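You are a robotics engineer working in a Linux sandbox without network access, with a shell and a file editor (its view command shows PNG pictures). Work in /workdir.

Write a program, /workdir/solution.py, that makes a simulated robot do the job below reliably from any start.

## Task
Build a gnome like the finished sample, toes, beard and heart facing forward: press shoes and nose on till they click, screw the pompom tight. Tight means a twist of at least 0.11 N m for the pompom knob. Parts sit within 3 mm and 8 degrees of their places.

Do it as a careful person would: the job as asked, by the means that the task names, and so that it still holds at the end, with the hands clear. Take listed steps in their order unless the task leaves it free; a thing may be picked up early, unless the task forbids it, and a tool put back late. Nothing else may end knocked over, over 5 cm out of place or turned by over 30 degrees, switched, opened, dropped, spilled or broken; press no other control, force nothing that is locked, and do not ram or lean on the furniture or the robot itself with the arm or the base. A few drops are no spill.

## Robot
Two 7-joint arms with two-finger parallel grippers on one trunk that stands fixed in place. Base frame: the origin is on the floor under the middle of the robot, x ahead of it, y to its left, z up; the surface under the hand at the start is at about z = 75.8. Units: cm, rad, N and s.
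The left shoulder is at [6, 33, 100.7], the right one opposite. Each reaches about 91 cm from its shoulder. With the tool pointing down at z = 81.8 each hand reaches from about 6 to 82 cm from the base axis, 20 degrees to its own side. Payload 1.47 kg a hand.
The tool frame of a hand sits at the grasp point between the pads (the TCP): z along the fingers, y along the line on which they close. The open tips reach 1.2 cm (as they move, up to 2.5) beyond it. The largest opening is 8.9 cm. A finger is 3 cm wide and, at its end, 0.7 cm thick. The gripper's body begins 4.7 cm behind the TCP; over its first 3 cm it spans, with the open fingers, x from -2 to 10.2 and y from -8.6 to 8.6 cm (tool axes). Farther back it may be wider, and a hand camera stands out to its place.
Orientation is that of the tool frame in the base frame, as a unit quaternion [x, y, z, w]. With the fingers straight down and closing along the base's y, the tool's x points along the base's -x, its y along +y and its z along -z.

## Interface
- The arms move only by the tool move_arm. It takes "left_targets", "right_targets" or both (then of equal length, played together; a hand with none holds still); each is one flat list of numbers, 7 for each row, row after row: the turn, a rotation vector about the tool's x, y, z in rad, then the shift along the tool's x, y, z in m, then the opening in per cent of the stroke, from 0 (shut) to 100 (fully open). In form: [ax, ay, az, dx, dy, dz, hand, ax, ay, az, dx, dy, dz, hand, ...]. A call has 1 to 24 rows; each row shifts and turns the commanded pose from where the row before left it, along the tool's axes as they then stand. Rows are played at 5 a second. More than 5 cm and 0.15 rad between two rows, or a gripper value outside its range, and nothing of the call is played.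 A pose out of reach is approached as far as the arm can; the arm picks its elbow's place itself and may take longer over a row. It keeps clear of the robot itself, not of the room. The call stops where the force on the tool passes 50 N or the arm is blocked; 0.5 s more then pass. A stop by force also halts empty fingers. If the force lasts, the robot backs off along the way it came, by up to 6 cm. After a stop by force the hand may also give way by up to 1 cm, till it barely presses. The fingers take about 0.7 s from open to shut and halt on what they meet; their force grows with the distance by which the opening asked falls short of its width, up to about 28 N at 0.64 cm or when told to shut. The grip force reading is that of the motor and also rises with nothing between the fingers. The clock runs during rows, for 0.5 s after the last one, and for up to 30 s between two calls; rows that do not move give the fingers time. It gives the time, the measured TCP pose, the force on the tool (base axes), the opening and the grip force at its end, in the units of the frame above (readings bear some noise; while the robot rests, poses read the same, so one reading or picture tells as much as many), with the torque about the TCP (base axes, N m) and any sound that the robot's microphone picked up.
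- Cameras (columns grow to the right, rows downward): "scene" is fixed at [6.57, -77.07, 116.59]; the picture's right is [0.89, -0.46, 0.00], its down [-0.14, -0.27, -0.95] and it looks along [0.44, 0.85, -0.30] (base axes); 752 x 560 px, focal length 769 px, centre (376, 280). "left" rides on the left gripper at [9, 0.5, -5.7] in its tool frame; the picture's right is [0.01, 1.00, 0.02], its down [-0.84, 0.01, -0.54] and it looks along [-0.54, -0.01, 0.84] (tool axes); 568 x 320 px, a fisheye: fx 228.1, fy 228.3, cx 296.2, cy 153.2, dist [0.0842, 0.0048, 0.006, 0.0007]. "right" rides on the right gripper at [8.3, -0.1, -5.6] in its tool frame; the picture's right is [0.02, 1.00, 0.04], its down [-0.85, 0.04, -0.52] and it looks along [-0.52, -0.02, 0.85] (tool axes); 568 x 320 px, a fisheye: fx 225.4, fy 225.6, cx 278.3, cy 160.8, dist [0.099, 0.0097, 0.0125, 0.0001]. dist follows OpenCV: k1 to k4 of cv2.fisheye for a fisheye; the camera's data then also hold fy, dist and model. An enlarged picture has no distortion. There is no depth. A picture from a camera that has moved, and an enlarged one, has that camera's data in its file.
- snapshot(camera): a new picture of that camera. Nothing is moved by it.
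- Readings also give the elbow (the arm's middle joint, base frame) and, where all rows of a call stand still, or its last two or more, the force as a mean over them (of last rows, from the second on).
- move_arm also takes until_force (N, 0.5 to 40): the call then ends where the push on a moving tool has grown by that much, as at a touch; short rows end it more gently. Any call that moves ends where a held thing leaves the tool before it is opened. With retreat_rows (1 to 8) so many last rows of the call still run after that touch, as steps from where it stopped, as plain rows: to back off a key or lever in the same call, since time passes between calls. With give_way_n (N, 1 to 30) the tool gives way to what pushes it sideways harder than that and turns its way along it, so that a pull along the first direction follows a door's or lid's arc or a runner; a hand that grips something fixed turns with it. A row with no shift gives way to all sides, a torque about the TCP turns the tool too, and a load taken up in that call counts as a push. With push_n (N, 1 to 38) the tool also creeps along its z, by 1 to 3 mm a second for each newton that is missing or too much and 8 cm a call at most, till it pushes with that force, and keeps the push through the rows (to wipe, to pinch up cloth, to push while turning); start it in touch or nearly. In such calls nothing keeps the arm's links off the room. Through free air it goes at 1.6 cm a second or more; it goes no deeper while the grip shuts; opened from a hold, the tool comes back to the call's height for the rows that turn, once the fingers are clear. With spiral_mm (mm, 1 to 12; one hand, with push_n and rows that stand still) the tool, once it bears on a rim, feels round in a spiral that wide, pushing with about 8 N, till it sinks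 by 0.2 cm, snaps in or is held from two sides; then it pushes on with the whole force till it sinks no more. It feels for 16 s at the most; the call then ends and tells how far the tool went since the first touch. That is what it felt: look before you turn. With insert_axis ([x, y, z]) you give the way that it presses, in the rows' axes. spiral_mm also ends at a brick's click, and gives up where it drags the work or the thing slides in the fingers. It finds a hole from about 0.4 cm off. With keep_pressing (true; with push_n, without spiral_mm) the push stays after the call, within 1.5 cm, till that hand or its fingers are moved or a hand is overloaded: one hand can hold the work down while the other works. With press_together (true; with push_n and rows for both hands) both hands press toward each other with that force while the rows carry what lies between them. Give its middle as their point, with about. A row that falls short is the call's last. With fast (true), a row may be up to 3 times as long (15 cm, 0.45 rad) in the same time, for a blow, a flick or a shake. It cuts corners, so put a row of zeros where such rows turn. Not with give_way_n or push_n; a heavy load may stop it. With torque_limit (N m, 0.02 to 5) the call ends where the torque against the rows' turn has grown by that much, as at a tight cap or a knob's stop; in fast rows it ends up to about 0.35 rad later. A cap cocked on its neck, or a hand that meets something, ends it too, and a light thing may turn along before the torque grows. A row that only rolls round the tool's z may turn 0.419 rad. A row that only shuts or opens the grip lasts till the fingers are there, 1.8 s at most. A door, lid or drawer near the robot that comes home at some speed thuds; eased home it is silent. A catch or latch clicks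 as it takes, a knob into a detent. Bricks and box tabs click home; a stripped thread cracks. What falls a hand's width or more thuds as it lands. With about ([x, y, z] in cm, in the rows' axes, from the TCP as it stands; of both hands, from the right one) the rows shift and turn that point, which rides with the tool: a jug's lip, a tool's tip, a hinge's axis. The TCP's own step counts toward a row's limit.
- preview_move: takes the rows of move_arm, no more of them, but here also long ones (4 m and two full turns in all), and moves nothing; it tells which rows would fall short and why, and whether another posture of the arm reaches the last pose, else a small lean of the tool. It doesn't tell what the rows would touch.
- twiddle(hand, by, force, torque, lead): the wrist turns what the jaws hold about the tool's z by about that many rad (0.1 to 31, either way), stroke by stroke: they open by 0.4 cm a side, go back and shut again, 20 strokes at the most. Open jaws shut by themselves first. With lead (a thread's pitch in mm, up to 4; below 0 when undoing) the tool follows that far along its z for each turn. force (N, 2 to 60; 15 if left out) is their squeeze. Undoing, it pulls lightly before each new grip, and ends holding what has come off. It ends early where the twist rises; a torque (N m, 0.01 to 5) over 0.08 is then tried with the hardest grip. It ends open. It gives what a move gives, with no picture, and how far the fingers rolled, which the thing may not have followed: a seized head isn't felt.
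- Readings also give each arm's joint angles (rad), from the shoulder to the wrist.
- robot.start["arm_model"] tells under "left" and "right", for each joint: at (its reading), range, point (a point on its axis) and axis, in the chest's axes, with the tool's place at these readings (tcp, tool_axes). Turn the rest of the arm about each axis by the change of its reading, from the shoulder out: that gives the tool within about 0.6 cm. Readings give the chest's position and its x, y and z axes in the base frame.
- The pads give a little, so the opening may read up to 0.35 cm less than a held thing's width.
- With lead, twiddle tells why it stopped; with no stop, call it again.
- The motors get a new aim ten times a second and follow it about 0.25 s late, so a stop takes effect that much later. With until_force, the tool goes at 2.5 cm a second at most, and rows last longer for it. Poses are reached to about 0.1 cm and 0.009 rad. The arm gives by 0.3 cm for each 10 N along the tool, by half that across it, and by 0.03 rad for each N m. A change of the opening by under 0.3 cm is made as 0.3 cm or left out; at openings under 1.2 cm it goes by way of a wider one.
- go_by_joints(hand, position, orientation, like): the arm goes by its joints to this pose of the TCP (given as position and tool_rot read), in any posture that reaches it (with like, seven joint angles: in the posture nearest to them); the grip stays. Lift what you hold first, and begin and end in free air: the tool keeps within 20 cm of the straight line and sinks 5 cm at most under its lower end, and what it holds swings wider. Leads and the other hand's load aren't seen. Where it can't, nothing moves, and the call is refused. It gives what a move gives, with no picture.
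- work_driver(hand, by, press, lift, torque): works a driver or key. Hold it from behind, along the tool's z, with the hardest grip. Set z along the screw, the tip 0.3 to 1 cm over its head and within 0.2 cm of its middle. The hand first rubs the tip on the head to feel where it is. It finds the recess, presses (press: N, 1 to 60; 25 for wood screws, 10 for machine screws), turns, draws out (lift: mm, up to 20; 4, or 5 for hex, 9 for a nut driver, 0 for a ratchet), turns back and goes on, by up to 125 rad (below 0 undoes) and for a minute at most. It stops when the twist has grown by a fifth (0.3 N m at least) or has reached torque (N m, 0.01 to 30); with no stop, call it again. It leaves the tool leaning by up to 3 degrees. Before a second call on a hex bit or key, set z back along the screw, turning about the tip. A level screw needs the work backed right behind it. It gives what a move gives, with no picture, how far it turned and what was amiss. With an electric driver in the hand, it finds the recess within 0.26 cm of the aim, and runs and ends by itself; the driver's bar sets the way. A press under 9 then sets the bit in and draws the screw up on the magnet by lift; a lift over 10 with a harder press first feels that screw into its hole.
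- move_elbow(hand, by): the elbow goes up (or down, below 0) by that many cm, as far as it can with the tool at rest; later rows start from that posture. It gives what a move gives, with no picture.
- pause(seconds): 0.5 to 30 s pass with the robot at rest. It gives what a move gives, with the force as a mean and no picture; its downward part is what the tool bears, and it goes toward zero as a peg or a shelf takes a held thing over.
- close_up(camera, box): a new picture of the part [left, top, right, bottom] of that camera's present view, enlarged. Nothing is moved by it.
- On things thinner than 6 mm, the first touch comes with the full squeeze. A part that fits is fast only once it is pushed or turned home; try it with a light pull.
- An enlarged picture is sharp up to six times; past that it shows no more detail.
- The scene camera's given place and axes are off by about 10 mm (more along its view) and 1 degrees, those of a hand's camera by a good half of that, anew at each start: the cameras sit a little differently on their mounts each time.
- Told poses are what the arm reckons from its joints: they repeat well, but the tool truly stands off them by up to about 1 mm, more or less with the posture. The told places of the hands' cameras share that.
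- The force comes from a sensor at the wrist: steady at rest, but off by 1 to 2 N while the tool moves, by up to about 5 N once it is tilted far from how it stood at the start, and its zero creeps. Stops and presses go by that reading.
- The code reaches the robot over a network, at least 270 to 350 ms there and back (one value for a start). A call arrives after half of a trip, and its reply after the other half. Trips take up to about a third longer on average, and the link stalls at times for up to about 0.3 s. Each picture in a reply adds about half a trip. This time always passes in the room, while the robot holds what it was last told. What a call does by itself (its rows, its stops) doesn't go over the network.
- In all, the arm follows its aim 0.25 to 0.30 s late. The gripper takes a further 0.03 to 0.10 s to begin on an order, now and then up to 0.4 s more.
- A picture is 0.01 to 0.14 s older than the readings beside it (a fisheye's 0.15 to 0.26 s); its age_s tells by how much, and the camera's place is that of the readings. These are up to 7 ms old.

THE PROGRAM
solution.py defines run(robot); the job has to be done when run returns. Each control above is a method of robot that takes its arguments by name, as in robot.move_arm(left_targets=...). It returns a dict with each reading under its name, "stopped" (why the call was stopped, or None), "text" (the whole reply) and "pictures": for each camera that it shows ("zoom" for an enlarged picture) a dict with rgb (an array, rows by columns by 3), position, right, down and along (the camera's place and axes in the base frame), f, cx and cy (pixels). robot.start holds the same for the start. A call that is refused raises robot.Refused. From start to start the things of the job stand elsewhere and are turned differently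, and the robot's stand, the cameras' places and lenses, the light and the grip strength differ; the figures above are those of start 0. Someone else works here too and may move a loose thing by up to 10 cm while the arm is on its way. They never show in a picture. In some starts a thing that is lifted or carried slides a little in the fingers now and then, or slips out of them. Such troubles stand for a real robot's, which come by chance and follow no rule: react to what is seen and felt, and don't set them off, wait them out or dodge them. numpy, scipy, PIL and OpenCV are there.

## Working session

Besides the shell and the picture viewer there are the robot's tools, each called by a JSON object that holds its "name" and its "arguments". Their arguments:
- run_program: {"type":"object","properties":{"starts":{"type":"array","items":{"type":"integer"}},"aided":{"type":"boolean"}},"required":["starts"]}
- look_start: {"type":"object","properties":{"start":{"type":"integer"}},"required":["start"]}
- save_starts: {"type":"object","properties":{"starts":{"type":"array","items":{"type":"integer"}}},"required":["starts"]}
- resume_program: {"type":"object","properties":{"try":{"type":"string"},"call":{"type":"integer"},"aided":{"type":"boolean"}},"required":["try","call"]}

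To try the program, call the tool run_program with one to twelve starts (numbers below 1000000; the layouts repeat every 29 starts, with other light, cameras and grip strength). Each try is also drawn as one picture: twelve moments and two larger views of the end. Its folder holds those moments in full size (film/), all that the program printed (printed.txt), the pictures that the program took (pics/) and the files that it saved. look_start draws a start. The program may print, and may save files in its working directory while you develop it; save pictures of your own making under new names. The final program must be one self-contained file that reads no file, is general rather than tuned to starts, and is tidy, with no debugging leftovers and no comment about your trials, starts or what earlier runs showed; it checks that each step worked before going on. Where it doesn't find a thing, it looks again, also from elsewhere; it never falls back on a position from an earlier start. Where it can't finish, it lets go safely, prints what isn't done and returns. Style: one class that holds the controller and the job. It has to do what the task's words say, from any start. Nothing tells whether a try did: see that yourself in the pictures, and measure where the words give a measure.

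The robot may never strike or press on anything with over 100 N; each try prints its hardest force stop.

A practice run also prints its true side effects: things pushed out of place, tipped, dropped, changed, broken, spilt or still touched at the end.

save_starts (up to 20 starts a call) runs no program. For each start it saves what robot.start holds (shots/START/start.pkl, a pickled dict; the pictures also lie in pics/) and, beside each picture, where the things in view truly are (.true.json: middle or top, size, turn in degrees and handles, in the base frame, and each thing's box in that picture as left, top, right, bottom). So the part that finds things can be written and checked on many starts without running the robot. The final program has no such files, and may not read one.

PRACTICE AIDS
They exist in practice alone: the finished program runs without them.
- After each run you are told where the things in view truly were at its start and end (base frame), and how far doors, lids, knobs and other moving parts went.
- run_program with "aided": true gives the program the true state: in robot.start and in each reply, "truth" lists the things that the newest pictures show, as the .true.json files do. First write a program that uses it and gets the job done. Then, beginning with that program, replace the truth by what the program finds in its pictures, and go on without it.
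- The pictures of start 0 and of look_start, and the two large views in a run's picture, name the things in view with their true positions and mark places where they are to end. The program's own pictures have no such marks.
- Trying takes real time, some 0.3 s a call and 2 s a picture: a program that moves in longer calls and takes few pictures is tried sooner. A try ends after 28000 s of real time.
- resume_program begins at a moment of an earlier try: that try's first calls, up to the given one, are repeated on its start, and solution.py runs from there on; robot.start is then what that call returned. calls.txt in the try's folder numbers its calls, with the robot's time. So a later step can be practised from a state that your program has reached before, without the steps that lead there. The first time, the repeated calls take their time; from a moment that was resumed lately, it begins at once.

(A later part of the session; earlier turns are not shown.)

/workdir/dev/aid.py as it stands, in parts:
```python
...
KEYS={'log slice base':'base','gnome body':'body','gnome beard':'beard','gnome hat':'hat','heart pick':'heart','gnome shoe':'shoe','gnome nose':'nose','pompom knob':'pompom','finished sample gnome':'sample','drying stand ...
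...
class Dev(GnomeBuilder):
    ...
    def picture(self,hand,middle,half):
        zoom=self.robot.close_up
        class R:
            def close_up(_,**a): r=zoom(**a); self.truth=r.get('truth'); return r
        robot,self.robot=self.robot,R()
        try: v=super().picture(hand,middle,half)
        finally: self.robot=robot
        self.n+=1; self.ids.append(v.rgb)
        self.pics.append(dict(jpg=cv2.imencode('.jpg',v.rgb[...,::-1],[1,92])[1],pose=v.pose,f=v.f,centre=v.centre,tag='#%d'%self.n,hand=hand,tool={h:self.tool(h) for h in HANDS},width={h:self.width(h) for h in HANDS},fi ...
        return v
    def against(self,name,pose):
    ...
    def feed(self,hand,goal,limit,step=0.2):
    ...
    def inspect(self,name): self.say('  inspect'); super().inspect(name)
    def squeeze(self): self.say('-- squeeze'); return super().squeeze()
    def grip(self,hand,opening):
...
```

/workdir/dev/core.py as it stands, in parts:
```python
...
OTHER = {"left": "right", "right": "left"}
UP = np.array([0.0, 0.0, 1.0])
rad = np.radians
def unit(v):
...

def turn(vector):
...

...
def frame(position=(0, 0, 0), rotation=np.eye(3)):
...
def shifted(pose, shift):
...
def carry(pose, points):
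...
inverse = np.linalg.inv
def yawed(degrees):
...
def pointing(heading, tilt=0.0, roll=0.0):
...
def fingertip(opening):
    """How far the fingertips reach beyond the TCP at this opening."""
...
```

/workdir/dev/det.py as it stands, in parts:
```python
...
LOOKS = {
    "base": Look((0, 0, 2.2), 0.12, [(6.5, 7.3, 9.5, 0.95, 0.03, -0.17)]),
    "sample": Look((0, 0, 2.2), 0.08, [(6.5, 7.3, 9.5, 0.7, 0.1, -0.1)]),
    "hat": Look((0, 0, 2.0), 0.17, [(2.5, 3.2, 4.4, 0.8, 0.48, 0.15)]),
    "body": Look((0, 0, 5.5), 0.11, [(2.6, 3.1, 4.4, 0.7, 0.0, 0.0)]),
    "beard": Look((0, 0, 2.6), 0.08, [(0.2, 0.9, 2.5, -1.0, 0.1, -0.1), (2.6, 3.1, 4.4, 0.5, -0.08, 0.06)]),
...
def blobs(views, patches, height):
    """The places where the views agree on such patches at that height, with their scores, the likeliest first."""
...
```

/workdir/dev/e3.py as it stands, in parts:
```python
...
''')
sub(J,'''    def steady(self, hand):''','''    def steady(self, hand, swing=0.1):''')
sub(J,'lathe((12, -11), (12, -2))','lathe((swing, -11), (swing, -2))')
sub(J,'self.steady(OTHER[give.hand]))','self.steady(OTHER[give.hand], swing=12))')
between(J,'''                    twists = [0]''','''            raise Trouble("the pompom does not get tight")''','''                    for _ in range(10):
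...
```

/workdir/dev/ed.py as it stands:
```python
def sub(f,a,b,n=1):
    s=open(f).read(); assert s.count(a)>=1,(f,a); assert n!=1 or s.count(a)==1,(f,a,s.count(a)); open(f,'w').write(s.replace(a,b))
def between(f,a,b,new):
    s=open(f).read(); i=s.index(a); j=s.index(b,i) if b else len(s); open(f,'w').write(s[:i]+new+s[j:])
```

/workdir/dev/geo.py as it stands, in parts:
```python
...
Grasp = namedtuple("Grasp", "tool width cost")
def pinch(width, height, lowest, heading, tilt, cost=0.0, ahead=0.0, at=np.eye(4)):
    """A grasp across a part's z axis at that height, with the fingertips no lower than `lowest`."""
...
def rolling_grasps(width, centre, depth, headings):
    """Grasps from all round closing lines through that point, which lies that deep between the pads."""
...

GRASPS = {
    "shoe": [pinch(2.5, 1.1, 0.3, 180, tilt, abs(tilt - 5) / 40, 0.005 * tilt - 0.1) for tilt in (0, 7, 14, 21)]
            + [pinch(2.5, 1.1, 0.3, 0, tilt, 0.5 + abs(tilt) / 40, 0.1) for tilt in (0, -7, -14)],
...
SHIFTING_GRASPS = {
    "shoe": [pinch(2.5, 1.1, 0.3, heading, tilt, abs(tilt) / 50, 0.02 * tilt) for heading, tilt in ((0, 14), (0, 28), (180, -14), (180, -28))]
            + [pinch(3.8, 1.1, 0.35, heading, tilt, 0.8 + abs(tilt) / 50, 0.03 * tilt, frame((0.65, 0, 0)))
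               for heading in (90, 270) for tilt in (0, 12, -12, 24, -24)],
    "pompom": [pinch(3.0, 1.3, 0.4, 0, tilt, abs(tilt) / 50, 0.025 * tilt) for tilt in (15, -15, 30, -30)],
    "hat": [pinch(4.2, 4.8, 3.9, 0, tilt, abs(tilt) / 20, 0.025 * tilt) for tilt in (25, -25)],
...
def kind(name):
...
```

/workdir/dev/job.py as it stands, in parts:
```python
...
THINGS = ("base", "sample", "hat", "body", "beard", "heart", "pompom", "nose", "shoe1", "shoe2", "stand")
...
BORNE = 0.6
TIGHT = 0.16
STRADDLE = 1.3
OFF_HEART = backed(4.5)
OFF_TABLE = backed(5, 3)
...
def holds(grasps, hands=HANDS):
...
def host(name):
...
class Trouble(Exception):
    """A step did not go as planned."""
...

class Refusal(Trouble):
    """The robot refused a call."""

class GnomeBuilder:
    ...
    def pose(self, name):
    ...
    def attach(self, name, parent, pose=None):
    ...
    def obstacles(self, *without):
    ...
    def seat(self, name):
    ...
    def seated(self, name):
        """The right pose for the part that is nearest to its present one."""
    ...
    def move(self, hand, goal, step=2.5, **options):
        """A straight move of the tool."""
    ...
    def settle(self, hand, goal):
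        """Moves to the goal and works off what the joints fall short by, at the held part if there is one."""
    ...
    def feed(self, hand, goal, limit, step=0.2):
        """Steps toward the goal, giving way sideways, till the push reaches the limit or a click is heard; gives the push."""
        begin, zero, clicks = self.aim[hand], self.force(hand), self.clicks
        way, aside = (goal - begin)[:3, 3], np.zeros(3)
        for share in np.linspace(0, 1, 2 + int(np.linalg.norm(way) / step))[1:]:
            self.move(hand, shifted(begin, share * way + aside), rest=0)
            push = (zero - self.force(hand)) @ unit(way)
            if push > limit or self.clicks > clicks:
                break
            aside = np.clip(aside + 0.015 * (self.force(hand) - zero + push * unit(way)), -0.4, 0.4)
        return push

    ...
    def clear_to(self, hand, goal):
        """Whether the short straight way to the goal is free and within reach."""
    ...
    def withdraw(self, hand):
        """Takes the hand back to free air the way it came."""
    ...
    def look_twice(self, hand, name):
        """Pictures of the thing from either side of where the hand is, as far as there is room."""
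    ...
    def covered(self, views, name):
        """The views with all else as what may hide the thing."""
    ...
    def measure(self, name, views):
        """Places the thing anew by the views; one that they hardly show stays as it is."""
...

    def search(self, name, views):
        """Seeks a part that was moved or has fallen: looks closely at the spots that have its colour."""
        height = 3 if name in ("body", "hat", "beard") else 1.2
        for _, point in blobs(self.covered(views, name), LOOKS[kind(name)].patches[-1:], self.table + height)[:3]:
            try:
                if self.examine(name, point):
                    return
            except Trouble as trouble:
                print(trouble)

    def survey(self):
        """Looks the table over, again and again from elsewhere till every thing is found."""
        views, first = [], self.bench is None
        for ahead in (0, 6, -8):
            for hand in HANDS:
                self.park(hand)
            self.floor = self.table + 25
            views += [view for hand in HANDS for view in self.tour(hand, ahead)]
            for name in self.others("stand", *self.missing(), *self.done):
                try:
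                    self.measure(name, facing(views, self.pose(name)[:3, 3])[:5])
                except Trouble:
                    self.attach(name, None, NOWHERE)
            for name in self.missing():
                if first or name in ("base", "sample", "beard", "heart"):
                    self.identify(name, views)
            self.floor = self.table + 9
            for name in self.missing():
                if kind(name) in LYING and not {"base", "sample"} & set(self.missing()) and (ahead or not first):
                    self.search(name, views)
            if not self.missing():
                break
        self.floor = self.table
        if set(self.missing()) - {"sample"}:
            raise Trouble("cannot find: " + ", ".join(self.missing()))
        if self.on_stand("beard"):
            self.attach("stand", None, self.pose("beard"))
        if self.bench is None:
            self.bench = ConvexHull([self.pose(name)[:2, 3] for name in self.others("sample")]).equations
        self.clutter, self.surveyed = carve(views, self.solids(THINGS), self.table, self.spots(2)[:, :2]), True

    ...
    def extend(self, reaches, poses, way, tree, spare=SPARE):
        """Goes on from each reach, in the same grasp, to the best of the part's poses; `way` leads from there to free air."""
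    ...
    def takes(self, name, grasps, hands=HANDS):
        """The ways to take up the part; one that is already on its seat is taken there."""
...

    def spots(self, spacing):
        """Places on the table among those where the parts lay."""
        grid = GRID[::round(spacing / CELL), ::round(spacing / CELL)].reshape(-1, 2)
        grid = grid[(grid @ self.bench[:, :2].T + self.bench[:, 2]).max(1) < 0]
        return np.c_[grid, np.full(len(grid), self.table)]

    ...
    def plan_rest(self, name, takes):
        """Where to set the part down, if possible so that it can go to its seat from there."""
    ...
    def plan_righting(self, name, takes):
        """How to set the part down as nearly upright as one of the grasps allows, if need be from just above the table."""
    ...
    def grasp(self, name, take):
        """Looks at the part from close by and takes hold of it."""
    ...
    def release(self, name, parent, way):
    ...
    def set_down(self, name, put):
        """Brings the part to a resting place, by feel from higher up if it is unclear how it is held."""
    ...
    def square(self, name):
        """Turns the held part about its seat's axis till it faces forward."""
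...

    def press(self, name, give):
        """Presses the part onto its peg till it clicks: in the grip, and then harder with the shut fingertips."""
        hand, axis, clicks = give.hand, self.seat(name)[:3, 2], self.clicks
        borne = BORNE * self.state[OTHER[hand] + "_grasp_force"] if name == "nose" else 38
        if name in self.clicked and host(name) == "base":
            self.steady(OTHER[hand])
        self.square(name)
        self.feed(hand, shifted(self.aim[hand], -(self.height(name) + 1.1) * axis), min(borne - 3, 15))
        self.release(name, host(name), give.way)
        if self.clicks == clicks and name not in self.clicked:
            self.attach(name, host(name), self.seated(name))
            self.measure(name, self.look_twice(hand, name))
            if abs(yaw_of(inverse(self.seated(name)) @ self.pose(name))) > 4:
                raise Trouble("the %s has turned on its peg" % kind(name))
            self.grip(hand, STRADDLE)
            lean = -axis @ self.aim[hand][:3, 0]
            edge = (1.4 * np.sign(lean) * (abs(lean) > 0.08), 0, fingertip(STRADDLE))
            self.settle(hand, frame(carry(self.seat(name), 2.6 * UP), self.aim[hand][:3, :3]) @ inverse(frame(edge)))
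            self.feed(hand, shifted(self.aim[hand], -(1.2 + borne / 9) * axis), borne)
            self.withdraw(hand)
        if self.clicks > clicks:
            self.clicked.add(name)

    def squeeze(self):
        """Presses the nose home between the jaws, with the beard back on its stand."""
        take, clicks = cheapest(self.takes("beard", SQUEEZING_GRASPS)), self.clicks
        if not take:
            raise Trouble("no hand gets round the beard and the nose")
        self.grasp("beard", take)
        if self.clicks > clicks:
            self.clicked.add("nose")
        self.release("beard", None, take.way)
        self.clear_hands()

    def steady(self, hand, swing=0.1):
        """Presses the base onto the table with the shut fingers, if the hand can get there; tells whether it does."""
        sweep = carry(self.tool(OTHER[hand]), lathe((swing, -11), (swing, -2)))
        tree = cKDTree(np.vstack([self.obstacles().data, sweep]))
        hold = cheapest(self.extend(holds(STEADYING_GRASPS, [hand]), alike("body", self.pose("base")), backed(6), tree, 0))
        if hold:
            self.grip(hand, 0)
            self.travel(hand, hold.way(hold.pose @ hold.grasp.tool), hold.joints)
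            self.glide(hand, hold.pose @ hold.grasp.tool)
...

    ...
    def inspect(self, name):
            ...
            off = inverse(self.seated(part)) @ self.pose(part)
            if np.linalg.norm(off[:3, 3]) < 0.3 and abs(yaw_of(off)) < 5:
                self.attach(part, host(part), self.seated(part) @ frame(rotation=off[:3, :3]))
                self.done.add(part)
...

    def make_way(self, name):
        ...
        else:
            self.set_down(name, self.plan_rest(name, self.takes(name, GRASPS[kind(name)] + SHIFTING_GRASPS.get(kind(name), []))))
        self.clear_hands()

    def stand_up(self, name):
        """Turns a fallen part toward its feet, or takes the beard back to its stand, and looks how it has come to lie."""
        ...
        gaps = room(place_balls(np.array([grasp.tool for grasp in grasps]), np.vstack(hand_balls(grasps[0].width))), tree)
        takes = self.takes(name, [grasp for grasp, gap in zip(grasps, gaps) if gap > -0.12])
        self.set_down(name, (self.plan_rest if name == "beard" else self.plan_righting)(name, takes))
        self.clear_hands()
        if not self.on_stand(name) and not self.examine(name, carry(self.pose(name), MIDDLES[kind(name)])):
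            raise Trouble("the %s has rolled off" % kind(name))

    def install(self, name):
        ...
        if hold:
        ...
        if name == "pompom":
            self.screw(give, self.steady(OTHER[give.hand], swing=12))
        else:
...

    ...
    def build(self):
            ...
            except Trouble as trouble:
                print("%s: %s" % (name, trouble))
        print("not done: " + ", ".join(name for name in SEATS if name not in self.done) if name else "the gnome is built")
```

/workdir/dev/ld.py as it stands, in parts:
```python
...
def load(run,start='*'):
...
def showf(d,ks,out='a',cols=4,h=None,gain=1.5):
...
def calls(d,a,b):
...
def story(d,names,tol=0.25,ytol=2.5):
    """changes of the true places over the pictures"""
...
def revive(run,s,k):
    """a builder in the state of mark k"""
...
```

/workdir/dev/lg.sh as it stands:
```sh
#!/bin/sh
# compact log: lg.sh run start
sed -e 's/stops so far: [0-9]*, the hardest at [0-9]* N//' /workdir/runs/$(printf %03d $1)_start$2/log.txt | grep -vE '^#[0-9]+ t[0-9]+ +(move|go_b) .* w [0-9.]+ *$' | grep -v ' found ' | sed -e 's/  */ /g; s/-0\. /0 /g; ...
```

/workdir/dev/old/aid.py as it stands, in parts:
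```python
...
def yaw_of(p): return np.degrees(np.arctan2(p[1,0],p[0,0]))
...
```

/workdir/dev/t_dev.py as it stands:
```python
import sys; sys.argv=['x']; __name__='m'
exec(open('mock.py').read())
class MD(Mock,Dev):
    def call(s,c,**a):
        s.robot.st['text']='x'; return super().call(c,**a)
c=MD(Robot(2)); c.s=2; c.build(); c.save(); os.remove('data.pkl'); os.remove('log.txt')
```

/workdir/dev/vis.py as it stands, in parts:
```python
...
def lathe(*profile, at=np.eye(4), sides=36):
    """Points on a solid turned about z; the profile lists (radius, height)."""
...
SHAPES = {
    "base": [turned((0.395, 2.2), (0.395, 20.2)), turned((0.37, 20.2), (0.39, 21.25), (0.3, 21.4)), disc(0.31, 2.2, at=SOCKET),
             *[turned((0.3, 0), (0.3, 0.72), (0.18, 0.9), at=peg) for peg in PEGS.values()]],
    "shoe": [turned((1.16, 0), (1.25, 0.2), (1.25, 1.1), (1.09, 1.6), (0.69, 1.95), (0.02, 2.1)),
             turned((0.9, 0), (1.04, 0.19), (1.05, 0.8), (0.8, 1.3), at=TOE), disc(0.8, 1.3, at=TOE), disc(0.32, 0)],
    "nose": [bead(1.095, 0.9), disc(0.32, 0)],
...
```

```bash
cd /workdir/dev; export OMP_NUM_THREADS=1; python - <<'E'
from ed import *
sub('job.py',"STRADDLE = 1.3\n","")
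sub('job.py',"aside + 0.015 * (self.force","aside + 0.025 * (self.force")
between('job.py',"    def press(self, name, give):","    def squeeze(self):",'''    def press(self, name, give):
        """Presses the part onto its peg till it clicks: in the grip, and then harder with the shut fingertips."""
        hand, clicks = give.hand, self.clicks
        borne = BORNE * self.state[OTHER[hand] + "_grasp_force"] if name == "nose" else 38
        self.square(name)
        self.feed(hand, shifted(self.aim[hand], -(self.height(name) + 1.1) * self.seat(name)[:3, 2]), min(borne - 3, 15))
        if self.clicks > clicks:
            self.clicked.add(name)
        self.release(name, host(name), give.way)
        if name not in self.clicked:
            self.push_home(name, hand, borne)

    def push_home(self, name, hand, limit):
        """Presses on the very top of the part with the edge of the shut fingertips, which does not turn it."""
        self.attach(name, host(name), self.seated(name))
        self.measure(name, self.look_twice(hand, name))
        if abs(yaw_of(inverse(self.seated(name)) @ self.pose(name))) > 3.5:
            raise Trouble("the %s has turned on its peg" % kind(name))
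        top, axis, clicks = carry(self.pose(name), 2.5 * UP), self.seat(name)[:3, 2], self.clicks
        lean = np.arcsin(-axis @ self.aim[hand][:3, 0])
        side = np.sign(lean if name == "nose" else self.pose(name)[:3, 0] @ self.aim[hand][:3, 0]) or 1
        self.grip(hand, 0)
        leaning = self.aim[hand] @ frame(rotation=turn([0, -side * max(rad(14) - side * lean, 0), 0]))
        if name != "nose" and self.clear_to(hand, leaning):
            self.move(hand, leaning, rest=0)
            self.exit[hand] = leaning
        self.settle(hand, frame(top, self.aim[hand][:3, :3]) @ frame((-1.45 * side * (name != "nose" or abs(lean) > 0.08), 0, -fingertip(0))))
        self.feed(hand, shifted(self.aim[hand], -(1.2 + limit / 9) * axis), limit, 0.3)
        if self.clicks > clicks:
            self.clicked.add(name)
        self.withdraw(hand)

''')
sub('job.py',"def steady(self, hand, swing=0.1):","def steady(self, hand):")
sub('job.py',"lathe((swing, -11), (swing, -2))","lathe((12, -11), (12, -2))")
sub('job.py',"self.steady(OTHER[give.hand], swing=12)","self.steady(OTHER[give.hand])")
sub('job.py',"""            if np.linalg.norm(off[:3, 3]) < 0.3 and abs(yaw_of(off)) < 5:
""","""            if part in self.clicked and abs(yaw_of(off)) > 8:
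                print("the %s has clicked on askew" % kind(part))
            if np.linalg.norm(off[:3, 3]) < 0.3 and abs(yaw_of(off)) < 5 or part in self.clicked:
""")
sub('job.py','''    def search(self, name, views):
        """Seeks a part that was moved or has fallen: looks closely at the spots that have its colour."""
        height = 3 if name in ("body", "hat", "beard") else 1.2
        for _, point in blobs(self.covered(views, name), LOOKS[kind(name)].patches[-1:], self.table + height)[:3]:
''','''    def search(self, name, views, tried):
        """Seeks a part that was moved or has fallen: looks closely at the spots of its colour that are not tried yet."""
        height = 3 if name in ("body", "hat", "beard") else 1.2
        points = [point for _, point in blobs(self.covered(views, name), LOOKS[kind(name)].patches[-1:], self.table + height)]
        for point in [point for point in points if all(np.linalg.norm(point - old) > 2 for old in tried)][:3]:
            tried.append(point)
''')
sub('job.py',"views, first = [], self.bench is None\n","views, first, tried = [], self.bench is None, {name: [] for name in THINGS}\n")
sub('job.py',"self.search(name, views)","self.search(name, views, tried[name])")
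sub('job.py','''raise Trouble("cannot find: "''','''raise Lost("cannot find: "''')
sub('job.py','''class Refusal(Trouble):''','''class Lost(Trouble):
    """A thing is nowhere to be seen."""

class Refusal(Trouble):''')
sub('job.py','''                print("%s: %s" % (name, trouble))
''','''                tries[name] += 3 * isinstance(trouble, Lost)
                print("%s: %s" % (name, trouble))
''')
sub('aid.py',"        self.n+=1; self.ids.append(v.rgb)\n","        self.n+=1; self.ids.append(v.rgb)\n        if any(t['name'] in KEYS and 'size' in t and t['centre'][2]<60 for t in self.truth or []): raise SystemError('on the floor')\n")
E
python - <<'E'
exec(open('ld.py').read())
for t in (7,-7):
    a=frame(rotation=pointing(30,t)); lean=np.arcsin(-UP@a[:3,0]); side=np.sign(lean); b=a@frame(rotation=turn([0,-side*max(rad(14)-side*lean,0),0])); print(np.degrees(lean),np.degrees(np.arcsin(-b[2,0])), carry(b,[(1.45*side,0,0)]))
E
cat > drops.py <<'E'
DROPS={21:{'shoe1':'lift','hat':'mid','pompom':'mid'},22:{'body':'mid','beard':'lift','nose':'lift'},23:{'shoe2':'end','beard+':'mid'},24:{'heart':'mid','pompom':'lift'}}
E
python t_dev.py; ./mk.sh aid.py drops.py drop.py
```

```text
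7.0 13.999999999999998 [[-1.22 -0.7  -0.35]]
-7.0 -13.999999999999998 [[ 1.22  0.7  -0.35]]
the gnome is built
```

{"name": "run_program", "arguments": {"starts": [311,312,313,314], "aided": true}}

```text
start 311: the program ran to its end; ended at 203 s after 100 calls; force stops 0; side effects: none; picture: runs/024_start311/film.png
truly, at the start (base frame, cm): log slice base middle [43.8, -9.0, 86.6], turned 113.0 degrees; gnome body middle [27.5, -14.1, 79.2], turned -43.0 degrees; gnome beard middle [43.9, 21.7, 81.9], turned -66.0 degrees; gnome hat middle [45.2, -33.4, 80.3], turned -141.0 degrees; heart pick middle [39.6, 6.6, 76.5], turned -117.0 degrees; gnome shoe middle [38.5, -28.3, 77.0], turned -135.0 degrees; gnome shoe middle [33.2, -6.5, 77.0], turned 67.0 degrees; gnome nose middle [35.5, -23.5, 76.9], turned -31.0 degrees; pompom knob middle [29.4, 9.3, 77.3], turned 79.0 degrees; drying stand middle [45.0, 19.5, 80.0], turned -66.0 degrees; sample sign middle [30.2, 27.1, 77.9], turned -56.0 degrees; finished sample gnome middle [40.7, 35.2, 87.4], turned -79.0 degrees; loose rose head middle [58.2, -14.8, 78.1], turned -71.0 degrees; loose rose head middle [57.1, -24.2, 78.1], turned -92.0 degrees; small wooden heart middle [59.1, -3.9, 76.8], turned 23.0 degrees; hot glue stick middle [57.9, 4.3, 76.8], turned 139.0 degrees
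truly, at the end (base frame, cm): log slice base middle [43.8, -9.0, 86.6], turned 113.0 degrees; gnome body middle [27.5, -14.1, 79.2], turned -43.0 degrees; gnome beard middle [43.9, 21.7, 81.9], turned -66.0 degrees; gnome hat middle [45.2, -33.4, 80.3], turned -141.0 degrees; heart pick middle [39.6, 6.6, 76.5], turned -117.0 degrees; gnome shoe middle [38.5, -28.3, 77.0], turned -135.0 degrees; gnome shoe middle [15.6, 6.5, 5.7], turned -6.0 degrees; gnome nose middle [35.5, -23.5, 76.9], turned -31.0 degrees; pompom knob middle [29.4, 9.3, 77.3], turned 79.0 degrees; finished sample gnome middle [40.7, 35.2, 87.4], turned -79.0 degrees; sample sign middle [30.2, 27.1, 77.9], turned -56.0 degrees; drying stand middle [45.0, 19.5, 80.0], turned -66.0 degrees; pliers middle [58.4, 27.8, 77.0], turned 121.0 degrees; small enamel cup middle [65.7, 38.7, 79.0], turned 83.0 degrees; hot glue stick middle [61.2, 14.7, 76.8], turned 84.0 degrees; spare floral wire middle [54.2, -47.9, 76.2]
truly, parts that move: heat tool switch slides from 0 (shut) to 13 (open) mm: 0 at the start, 0 to 0 on the way, 0 at the end
shoe1: the shoe slipped out
on the floor

start 312: the program ran to its end; ended at 2462 s after 1410 calls; force stops 0; side effects: none; picture: runs/024_start312/film.png
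truly, at the start (base frame, cm): log slice base middle [62.7, -1.2, 87.3], turned -111.0 degrees; gnome body middle [46.9, -31.6, 79.9], turned 35.0 degrees; gnome beard middle [67.4, 25.8, 82.6], turned -95.0 degrees; gnome hat middle [65.4, -28.7, 81.0], turned 146.0 degrees; heart pick middle [60.4, 14.1, 77.2], turned -119.0 degrees; gnome shoe middle [57.9, -14.2, 77.7], turned 144.0 degrees; gnome shoe middle [56.2, -28.9, 77.7], turned 154.0 degrees; gnome nose middle [57.4, 31.2, 77.6], turned -6.0 degrees; pompom knob middle [52.8, 3.9, 78.0], turned 4.0 degrees; drying stand middle [67.3, 23.3, 80.7], turned -95.0 degrees; sample sign middle [58.8, 42.2, 78.6], turned -87.0 degrees; finished sample gnome middle [71.2, 41.6, 88.1], turned -85.0 degrees
truly, at the end (base frame, cm): log slice base middle [62.6, -1.2, 87.3], turned -110.0 degrees; gnome body middle [62.7, -1.2, 82.1], turned -159.0 degrees; gnome beard middle [67.4, 25.8, 82.6], turned -95.0 degrees; gnome hat middle [65.4, -28.7, 81.0], turned 146.0 degrees; heart pick middle [60.4, 14.1, 77.2], turned -119.0 degrees; gnome shoe middle [58.5, 2.5, 79.9], turned -112.0 degrees; gnome shoe middle [57.1, -1.3, 79.9], turned -110.0 degrees; gnome nose middle [58.7, 37.1, 75.0], turned -77.0 degrees; pompom knob middle [52.8, 3.9, 78.0], turned 4.0 degrees; sample sign middle [58.8, 42.2, 78.6], turned -87.0 degrees
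truly, parts that move: heat tool switch slides from 0 (shut) to 13 (open) mm: -0 at the start, -0 to -0 on the way, -0 at the end
body: the body slipped out
nose: missed the nose
nose: the nose slipped out
nose: cannot find: nose
nose: cannot find: nose
not done: nose, beard, heart, hat, pompom

start 313: the program ran to its end; ended at 1137 s after 649 calls; force stops 0; side effects: none; picture: runs/024_start313/film.png
truly, at the start (base frame, cm): log slice base middle [49.9, -1.4, 86.3], turned 175.0 degrees; gnome body middle [47.5, -25.2, 78.9], turned 140.0 degrees; gnome beard middle [60.7, 18.3, 81.6], turned -115.0 degrees; gnome hat middle [43.9, -36.5, 80.0], turned 17.0 degrees; heart pick middle [53.0, -16.7, 76.2], turned -77.0 degrees; gnome shoe middle [53.5, -27.4, 76.7], turned -52.0 degrees; gnome shoe middle [42.7, -10.6, 76.7], turned 139.0 degrees; gnome nose middle [61.0, -7.1, 76.6], turned 139.0 degrees; pompom knob middle [50.6, 13.4, 77.0], turned 12.0 degrees; sample sign middle [49.0, 30.2, 77.6], turned -62.0 degrees; finished sample gnome middle [58.9, 35.2, 87.1], turned -77.0 degrees; drying stand middle [59.7, 16.0, 79.7], turned -115.0 degrees; small wooden heart middle [68.7, -7.3, 76.5], turned 40.0 degrees
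truly, at the end (base frame, cm): log slice base middle [49.9, -1.4, 86.3], turned 175.0 degrees; gnome body middle [47.3, -25.3, 78.9], turned 141.0 degrees; gnome beard middle [60.7, 18.3, 81.6], turned -115.0 degrees; gnome hat middle [43.9, -36.5, 80.0], turned 17.0 degrees; heart pick middle [53.0, -16.7, 76.2], turned -77.0 degrees; gnome shoe middle [48.5, 3.9, 78.9], turned 175.0 degrees; gnome shoe middle [52.3, 7.5, 76.5], turned 173.0 degrees; gnome nose middle [61.0, -7.1, 76.6], turned 139.0 degrees; pompom knob middle [50.6, 13.4, 77.0], turned 12.0 degrees; sample sign middle [49.0, 30.2, 77.6], turned -62.0 degrees; finished sample gnome middle [58.9, 35.2, 87.1], turned -77.0 degrees
truly, parts that move: heat tool switch slides from 0 (shut) to 13 (open) mm: -0 at the start, -0 to -0 on the way, -0 at the end
shoe2: the shoe slipped out
shoe2: no hand can move the shoe
shoe2: no hand can move the shoe
shoe2: no hand can move the shoe
shoe2: no hand can move the shoe
shoe2: no hand can move the shoe
shoe2: no hand can move the shoe
shoe2: no hand can move the shoe
not done: shoe2, body, nose, beard, heart, hat, pompom

start 314: the program ran to its end; ended at 1417 s after 880 calls; force stops 0; side effects: gnome beard on the floor; gnome nose on the floor; gnome hat on the floor; gnome bobble on the floor; gnome heart on the floor; picture: runs/024_start314/film.png
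truly, at the start (base frame, cm): log slice base middle [48.4, -11.6, 87.3], turned -114.0 degrees; gnome body middle [53.6, -35.4, 79.9], turned 5.0 degrees; gnome beard middle [65.4, 10.3, 82.6], turned -136.0 degrees; gnome hat middle [39.3, -37.1, 81.0], turned 68.0 degrees; heart pick middle [53.1, 17.8, 77.2], turned -79.0 degrees; gnome shoe middle [46.2, -25.4, 77.7], turned -17.0 degrees; gnome shoe middle [65.2, -13.9, 77.7], turned 123.0 degrees; gnome nose middle [60.1, -10.5, 77.6], turned -114.0 degrees; pompom knob middle [58.3, -17.0, 78.0], turned -116.0 degrees; sample sign middle [56.7, 28.2, 78.6], turned -139.0 degrees; drying stand middle [63.7, 8.5, 80.7], turned -136.0 degrees; finished sample gnome middle [69.1, 24.1, 88.1], turned -94.0 degrees; loose rose head middle [65.9, -34.7, 78.8], turned -113.0 degrees; loose rose head middle [70.3, -25.9, 78.8], turned -126.0 degrees; loose rose head middle [72.5, -41.6, 78.8], turned 170.0 degrees; small wooden heart middle [75.5, -14.7, 77.5], turned 73.0 degrees
truly, at the end (base frame, cm): log slice base middle [49.3, -12.3, 81.6], turned 18.0 degrees; gnome body middle [45.7, -21.1, 79.7], turned -13.0 degrees; gnome beard middle [-47.5, -178.2, 19.6], turned -93.0 degrees; gnome hat middle [-2.7, -110.0, 3.4], turned -110.0 degrees; heart pick middle [-58.6, -80.5, 2.1], turned 98.0 degrees; gnome shoe middle [48.3, -3.3, 80.1], turned 16.0 degrees; gnome shoe middle [47.1, -3.6, 83.9], turned 20.0 degrees; gnome nose middle [-43.3, -178.5, 20.2], turned -134.0 degrees; pompom knob middle [35.6, 2.4, 41.6], turned -71.0 degrees; loose rose head middle [70.3, -25.9, 78.8], turned -126.0 degrees; loose rose head middle [65.9, -34.7, 78.8], turned -113.0 degrees; small wooden heart middle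 [75.5, -14.7, 77.5], turned 73.0 degrees; small wooden heart middle [78.9, -20.4, 77.5], turned 105.0 degrees; loose rose head middle [72.5, -41.6, 78.8], turned 170.0 degrees; hot glue stick middle [77.9, -9.1, 77.5], turned 80.0 degrees; hot glue stick middle [78.8, -5.1, 77.5], turned 85.0 degrees
truly, parts that move: heat tool switch slides from 0 (shut) to 13 (open) mm: 0 at the start, 0 to 0 on the way, 0 at the end
heart: the heart slipped out
hat: missed the hat
pompom: the pompom slipped out
on the floor
```

```bash
cd /workdir/dev; ./lg.sh 24 314 | tail -n 32; ./lg.sh 24 311 | tail -n 6; ./lg.sh 24 313 | grep -E "DROP|examine|!!" | head -5;  ./lg.sh 24 312 | grep -E "DROP|examine|!!|set down|==" | head -24
```

```text
#720 t1151 fit93 hat None [39.5 -37.6 76.7] -180.0 d [-0.07 0.59 -0.03] [0 0 0.] sup 0.03 len 94 err [2.9 6.3 0.1]
#720 t1151 fit94 pompom None [58.34 -16.92 76.67] -0.0 d [-0.01 -0.01 0.02] [0 0 0.] sup 1.00 len 47 err [0 0.1 0.1]
#740 t1188 -- examine95 hat [37.4 -42.8 79.7] True [36.7 -43.8 81.] tilt 1 true [([36.6, -43.9, 81.0], 0)]
#740 t1188 == hat
#747 t1203 fit96 hat None [36.7 -43.83 76.59] 162.7 d [0 -0.01 -0.03] [-0.1 -0.1 0] sup 0.98 len 69 err [0.1 0.1 0]
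#754 t1216 grip r [36.65 -43.84 83.18] F [0.2, -0.6, 0.2] tw -0.01 w 4.24 G 27.3 tilt -0
#755 t1216 fit97 hat right [36.71 -43.88 76.6] 162.8 d [-0.02 0.05 0] [0 0.3 0.1] sup 0.93 len 26 err [0.1 0 0]
#760 t1226 fit98 hat right [48.46 -11.4 100.3] -97.8 d [-0.05 -0.02 0.02] [-0.4 1.7 -0.1] sup 0.95 len 26 err [0 0 -0.]
#765 t1232 fit99 base None [48.48 -11.34 76.64] 157.5 d [0.08 -0.04 -0.04] [0.2 -0.2 0.1] sup 0.83 len 144 err [0.2 0.2 0.1] 1
#769 t1236 fit100 hat right [48.56 -11.4 98.87] -98.1 d [0 0.01 0] [0.1 0.2 -0.2] sup 0.94 len 34 err [0 0 -0.]
#769 t1236 fit101 base None [48.47 -11.33 76.64] 157.5 d [0.02 -0.01 0] [0 0 -0.] sup 0.91 len 3 err [0.2 0.2 0.1] 1
#775 t1243 feed 0.26:-0 0.38:0 0.61:-0 0.81:-0 0.99:-0 h 9.33
#779 t1252 feed 0.07:1 0.28:0 0.33:-0 h 0.36
#784 t1262 inspect
#798 t1287 fit102 base None [48.63 -11.37 76.66] 158.2 d [-0.16 -0.02 0.02] [-0.1 -0.4 0.7] sup 0.82 len 252 err [0.2 0.1 0.1] 0
#798 t1287 fit103 hat base [48.61 -11.45 88.12] -97.5 d [0.05 -0.08 0.06] [-0.1 0 0] sup 0.95 len 48 err [0 0 0.1]
#798 t1287 fit104 body base [48.6 -11.35 78.8] 68.1 d [0.01 0.05 -0.06] [0 0 0.] sup 0.96 len 16 err [0 0 0.]
#798 t1287 fit105 beard base [48.7 -11.39 85.48] 158.4 d [-0.01 -0.01 0.02] [0 -0.1 0.1] sup 0.87 len 77 err [0.1 0 0] -1
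#798 t1287 fit106 nose beard [45.84 -10.26 86.94] 145.4 d [-0.03 -0.01 -0.02] [0 0 -0.] sup 0.96 len 14 err [0 0.1 0.1]
#798 t1287 fit107 heart base [45.63 -16.22 77.32] -21.2 d [0.03 -0.02 0.01] [-0.1 -0.3 0] sup 0.93 len 47 err [0 0.1 0.1] 180
#798 t1287 fit108 shoe1 base [43.62 -11.53 78.85] 158.8 d [0.01 0.01 -0.03] [0 0 -0.2] sup 0.84 len 27 err [0 0.1 0] -0
#798 t1287 fit109 shoe2 base [45.11 -7.81 78.86] 157.1 d [0.01 0 -0.03] [0 0 0.1] sup 0.89 len 27 err [0 0 0.] 0
#798 t1287 == pompom
#806 t1301 fit110 pompom None [58.35 -16.91 76.62] -165.0 d [-0.01 0 -0.05] [0 0 -0.] sup 1.00 len 19 err [0.1 0.1 0]
#810 t1308 grip r [58.38 -16.9 79.46] F [0.3, -0.9, 0.5] tw -0.02 w 2.92 G 28.0 tilt -0
#811 t1308 fit111 pompom right [58.35 -16.86 76.6] -165.0 d [-0.01 -0.05 -0.01] [0 0 0.] sup 0.94 len 7 err [0.1 0.1 0]
#813 t1312 fit112 base None [48.66 -11.29 76.91] 158.2 d [0.01 -0.08 0.25] [-0.1 0 0] sup 0.76 len 127 err [0.2 0.2 0.3] 0
#813 t1312 -- DROP pompom lift [58.3 -16.86 83.61]
#814 t1316 !! the pompom slipped out
#849 t1370 tour left edge 78 table 76.68
#879 t1417 move r [55.88 -20.84 109.71] F [0.6, -0.9, -0.4] tw -0.02 w 8.88 heard: thud, thud, thud, thud
#880 t1417 end
#90 t182 grip l [32.94 -6.41 78.81] F [0.3, -0.1, -0.1] tw 0.01 w 2.48 G 28.3 tilt -7
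#91 t182 fit1 shoe1 left [32.67 -6.3 75.92] -23.0 d [-0.01 0.02 0] [0 0.1 -0.3] sup 0.96 len 10 err [0.1 -0.1 0] 0
#92 t187 -- DROP shoe1 lift [32.63 -6.34 82.92]
#93 t189 move l [32.9 -6.45 85.79] F [0.3, 0.0, 0.0] tw -0.00 w 0.0 heard: thud
#93 t189 !! the shoe slipped out
#100 t202 end
#160 t297 -- DROP shoe2 end [52.48 2.89 83.94]
#161 t299 !! the shoe slipped out
#252 t454 -- examine22 shoe2 [52.2 7.2 76.8] True [52.3 7.4 76.4] tilt 158 true [([48.5, 3.9, 78.9], 0), ([52.3, 7.5, 76.5], 158)]
#252 t454 !! no hand can move the shoe
#319 t580 !! no hand can move the shoe
#81 t137 == shoe1
#166 t287 == shoe2
#253 t414 == body
#270 t442 -- DROP body mid [48.23 -30.73 84.15]
#271 t444 !! the body slipped out
#362 t591 -- examine35 body [53. -29.6 79.6] True [53.6 -29.2 79.4] tilt 90 true [([53.7, -29.2, 79.4], 90)]
#362 t591 == body
#362 t591 -- set down body
#418 t696 -- examine39 body [51. -20 80.3] True [51.1 -19. 79.9] tilt 0 true [([51.1, -18.9, 79.9], 0)]
#418 t696 == body
#480 t805 == nose
#480 t805 -- set down nose
#496 t836 !! missed the nose
#590 t985 -- examine59 nose [54.2 36.4 77.8] True [54.4 36.6 77.6] tilt 0 true [([54.1, 36.5, 77.6], 0)]
#590 t985 == nose
#590 t985 -- set down nose
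#605 t1025 -- DROP nose lift [54.24 36.56 83.58]
#606 t1028 !! the nose slipped out
#699 t1177 -- examine68 nose [85.4 29.2 77.8] False [0 0 1.] tilt 0 true [([55.5, 30.1, 75.0], 84)]
#718 t1219 -- examine69 nose [65. 29.2 77.8] False [0 0 1.] tilt 0 true [([58.7, 30.7, 75.2], 84)]
#740 t1265 -- examine70 nose [91.4 8.4 77.8] False [0 0 1.] tilt 0 true [([61.0, 31.3, 75.0], 85)]
#829 t1413 -- examine77 nose [93. -44. 77.8] False [0 0 1.] tilt 0 true [([60.8, 36.0, 75.1], 87)]
#851 t1457 -- examine78 nose [58.2 46.4 77.8] False [0 0 1.] tilt 0 true [([59.0, 35.9, 75.0], 85)]
#872 t1496 -- examine79 nose [86.2 2. 77.8] False [0 0 1.] tilt 0 true [([57.6, 35.2, 75.1], 87)]
```

View /workdir/runs/024_start314/film.png

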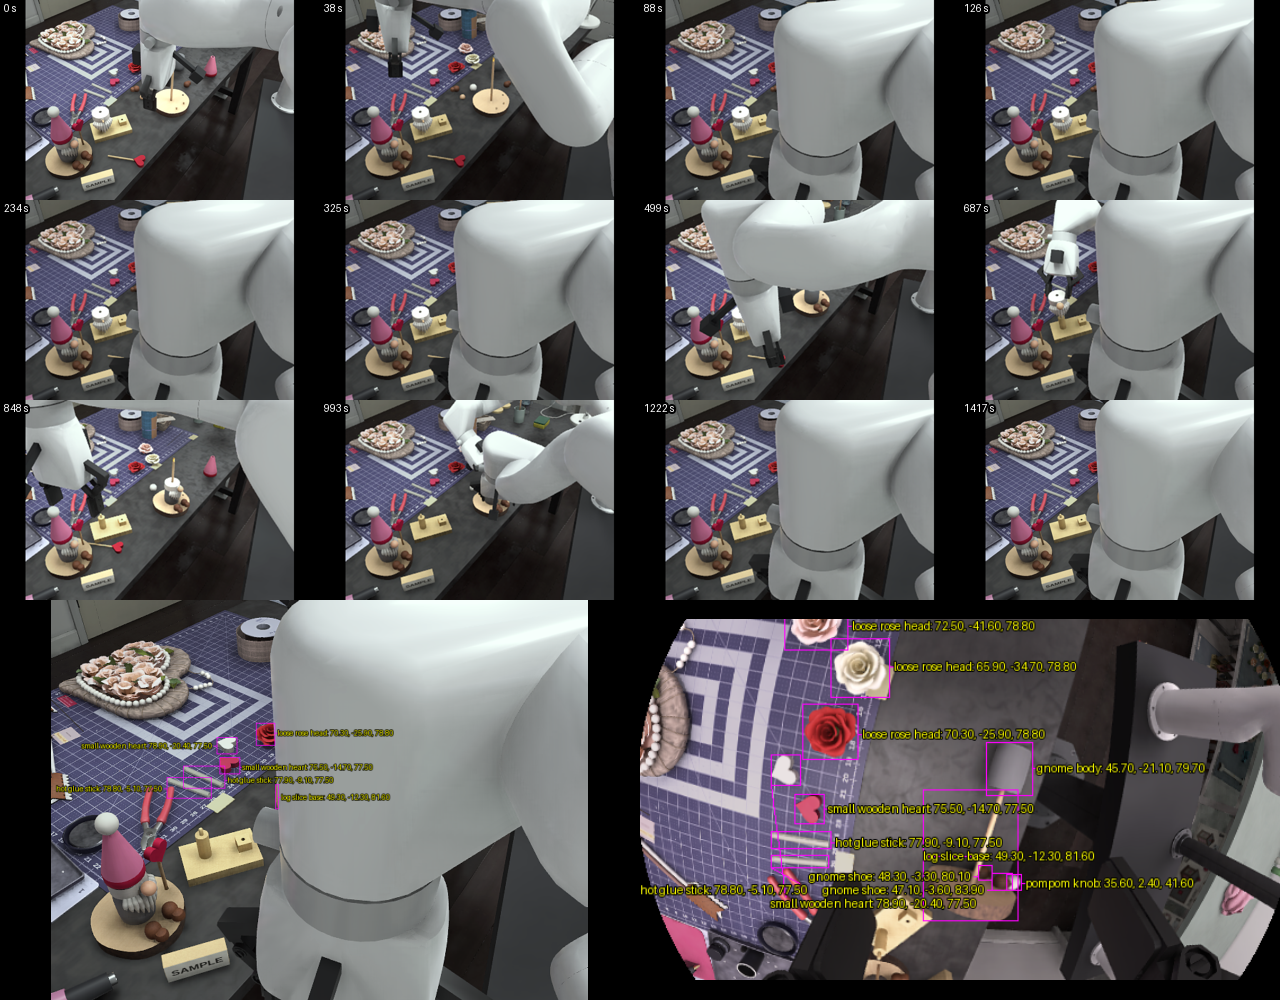

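```bash
cd /workdir/dev; cat > /tmp/a.py <<'E'
exec(open('ld.py').read())
d=load(24,314); d['pics']=[p for p in d['pics'] if int(p['tag'][1:])>810]; story(d,['pompom','base']); calls(d,874,880)
d=load(24,312); d['pics']=[p for p in d['pics'] if 600<int(p['tag'][1:])<650]; story(d,['nose'])
d=load(24,311); d['pics']=[p for p in d['pics'] if 88<int(p['tag'][1:])<650]; calls(d,92,100)
E
python /tmp/a.py;  ./lg.sh 24 314 | grep -E "DROP|examine|!!|set down|==|watcher" | head -24
```

```text
#811  base[48.5, -11.5, 87.3] -112 pompom[58.3, -17.0, 78.0] -115
#813  pompom[58.3, -17.0, 85.0] -115
#821  pompom[58.9, -9.5, 74.3] -55
#824  pompom[58.0, -9.4, 74.3] -55
#827  pompom[57.6, -9.3, 74.3] -55
#831  pompom[57.2, -9.3, 74.3] -55
#835  pompom[56.6, -9.3, 74.3] -55
#842  pompom[55.8, -9.3, 74.3] -55
#846  pompom[55.4, -9.1, 74.2] -55
#854  pompom[54.6, -8.7, 74.2] -55
#857  pompom[53.8, -8.7, 74.3] -55
#860  pompom[53.4, -8.6, 74.2] -55
#864  pompom[52.9, -8.7, 74.3] -55
#868  pompom[52.5, -8.6, 74.2] -55
#871  pompom[52.3, -8.4, 74.3] -55
#875  pompom[51.6, -8.3, 74.2] -54
874 t1410 move r [ 48.04 -37.69 107.25] z [ 0.52 -0.09 -0.85] F [0.0, -0.4, -0.4] w 8.88 0.0  
876 t1412 go_b r [ 52.62 -32.71 109.51] z [ 0.3  -0.06 -0.95] F [0.4, -0.8, -0.3] w 8.88 0.1  
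877 t1414 go_b r [ 55.45 -27.03 110.28] z [ 0.07 -0.1  -0.99] F [0.6, -0.5, -0.2] w 8.88 0.1  
878 t1416 go_b r [ 55.89 -20.83 109.7 ] z [-0.15 -0.19 -0.97] F [0.6, -0.8, -0.4] w 8.88 0.0  
879 t1417 move r [ 55.88 -20.84 109.71] z [-0.15 -0.19 -0.97] F [0.6, -0.9, -0.4] w 8.88 0.1 thud, thud, thud, thud 
#604  nose[54.2, 36.5, 77.6] -23
#613  nose[54.4, 32.9, 75.1] 104
#617  nose[54.1, 32.7, 75.1] 103
#620  nose[54.1, 32.6, 75.1] 107
#624  nose[54.0, 32.5, 74.9] 119
#628  nose[53.9, 32.6, 75.0] 125
#631  nose[53.9, 32.6, 75.1] 129
#635  nose[53.9, 32.5, 75.1] 143
#648  nose[53.9, 31.9, 74.9] 161
92 t187 move l [32.9  -6.45 85.81] z [-0.11  0.05 -0.99] F [0.3, -0.1, 0.0] w 2.48 27.8  
93 t189 move l [32.9  -6.45 85.79] z [-0.11  0.05 -0.99] F [0.3, 0.0, 0.0] w 0.0 23.1 thud 
94 t192 go_b l [43.56 12.03 96.96] z [-0.08 -0.01 -1.  ] F [0.4, -0.1, -0.2] w 0.0 22.4  
95 t194 go_b l [ 41.61  31.44 105.84] z [-0.04 -0.02 -1.  ] F [0.3, -0.3, -0.2] w 0.0 22.8  
96 t196 go_b l [ 29.98  44.01 111.97] z [ 0.  0. -1.] F [0.0, -0.3, -0.3] w 0.0 22.7  
97 t198 move l [ 30.    44.01 111.94] z [ 0.  0. -1.] F [0.5, -0.3, -0.4] w 8.87 0.0  
98 t201 go_b l [ 38.53  29.86 109.48] z [-0.03  0.03 -1.  ] F [0.2, 0.0, 0.0] w 8.87 0.0  
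99 t202 move l [ 38.52  29.91 109.48] z [-0.03  0.03 -1.  ] F [0.2, -0.2, -0.3] w 8.87 0.0  
#79 t135 == shoe1
#153 t270 == shoe2
#235 t385 == body
#302 t492 == nose
#376 t600 -- set down beard
#409 t658 == beard
#472 t757 == heart
#493 t793 -- DROP heart mid [62.06 16.64 88.39]
#494 t796 !! the heart slipped out
#563 t904 == heart
#591 t958 -- watcher
#640 t1027 == hat
#652 t1050 !! missed the hat
#740 t1188 -- examine95 hat [37.4 -42.8 79.7] True [36.7 -43.8 81.] tilt 1 true [([36.6, -43.9, 81.0], 0)]
#740 t1188 == hat
#798 t1287 == pompom
#813 t1312 -- DROP pompom lift [58.3 -16.86 83.61]
#814 t1316 !! the pompom slipped out
```

```bash
cd /workdir/dev; export OMP_NUM_THREADS=1; python - <<'E'
from ed import *
sub('geo.py','''GRASPS = {
    "shoe": [pinch(2.5, 1.1, 0.3, 180''','''def level_grasps(name, pose):
    """Grasps from above with a level closing line, in whatever pose the part lies."""
    points, grasps = carry(pose, np.vstack([piece.points for piece in SHAPES[name][:2]])), []
    for heading in range(0, 360, 15):
        across = points @ yawed(heading)[:, 1]
        near, far = (points[np.abs(across - end) < 0.04].mean(0) for end in (across.min(), across.max()))
        askew = np.arccos(min(unit(far - near) @ yawed(heading)[:, 1], 1))
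        grasps += [Grasp(inverse(pose) @ tool, width, cost + 0.5 + 5 * askew)
                   for tool, width, cost in rolling_grasps(round(5 * np.ptp(across)) / 5, (near + far) / 2, 0.5, [heading]) if tool[2, 2] < -0.6]
    return grasps

GRASPS = {
    "shoe": [pinch(2.5, 1.1, 0.3, 180''')
sub('job.py','''        takes = self.takes(name, [grasp for grasp, gap in zip(grasps, gaps) if gap > -0.12])
''','''        takes = self.takes(name, [grasp for grasp, gap in zip(grasps, gaps) if gap > -0.12])
        if name != "beard":
            takes += self.extend(holds(level_grasps(kind(name), self.pose(name))), self.pose(name)[None], OFF_TABLE, self.obstacles(name))
''')
E
cat > /tmp/a.py <<'E'
exec(open('ld.py').read())
d=load(24,313); print([m[0] for m in d['marks']])
c,d=revive(24,313,2)
def sd(name,p): 
    t=p.before; T=t.pose@t.grasp.tool; print(p.cost,t.cost,t.hand,t.grasp.width,t.grasp.cost,T[:3,2],T[:3,1],np.degrees(np.arccos(p.pose[2,2])),p.pose[:3,3]); raise SystemExit(time.time()-t0)
c.set_down=sd; t0=time.time(); showf(d,[22],cols=4,h=330); c.stand_up('shoe2')
E
python /tmp/a.py
```

```text
[78, 138, 252, 319, 385, 451, 517, 583, 649]
9.327532783807227 7.794779094547071 left 2.6 1.8359064016959694 [-0.   -0.41 -0.91] [ 1. -0.  0.] 66.89270159012008 [ 53.78 -11.98  77.87]18.546164989471436
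```

View /workdir/pics/a.png

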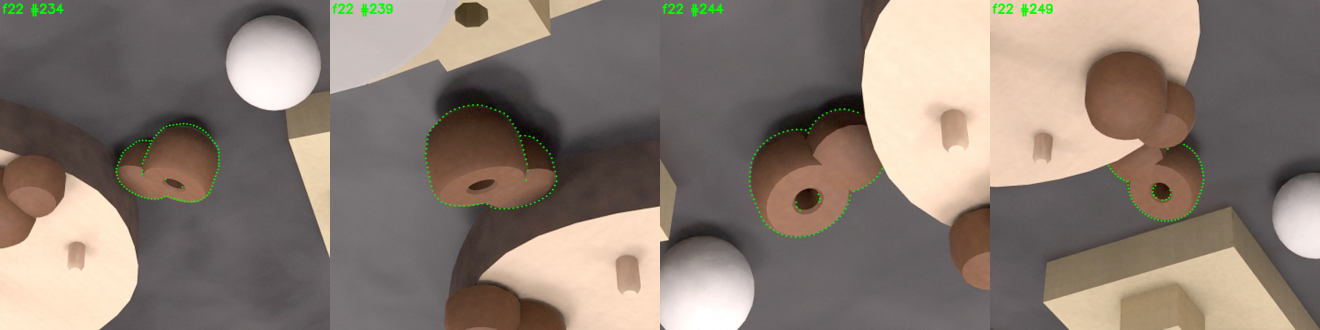

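```bash
cd /workdir/dev; export OMP_NUM_THREADS=1; python - <<'E'
from ed import *
sub('job.py','''        if name != "beard":
            takes += self.extend(holds(level_grasps(kind(name), self.pose(name))), self.pose(name)[None], OFF_TABLE, self.obstacles(name))
        self.set_down(name, (self.plan_rest if name == "beard" else self.plan_righting)(name, takes))
''','''        self.set_down(name, self.plan_rest(name, takes) if name == "beard" else self.plan_righting(name, takes + self.level_takes(name)))
''')
sub('job.py','''    def spots(self, spacing):''','''    def level_takes(self, name):
        """Further ways to take up a part that lies awkwardly."""
        grasps = level_grasps(kind(name), self.pose(name))
        return self.extend(holds(grasps), self.pose(name)[None], OFF_TABLE, self.obstacles(name))

    def spots(self, spacing):''')
sub('job.py','''            self.set_down(name, self.plan_rest(name, self.takes(name, GRASPS[kind(name)] + SHIFTING_GRASPS.get(kind(name), []))))
''','''            takes = self.takes(name, GRASPS[kind(name)] + SHIFTING_GRASPS.get(kind(name), []))
            self.set_down(name, self.plan_rest(name, takes or self.level_takes(name)))
''')
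sub('geo.py',"0.5, [heading]) if tool[2, 2] < -0.6]","0.5, [heading]) if tool[2, 2] < -0.6 and width < 7]")
E
cat > x4.py <<'E'
def go(c):
    c.drops={'beard+':'mid','hat':'mid'}; c.build()
E
python mkres.py 24 313 2 x4.py
```

```text
resume at 252 [78, 138, 252, 319, 385, 451, 517, 583, 649]
```

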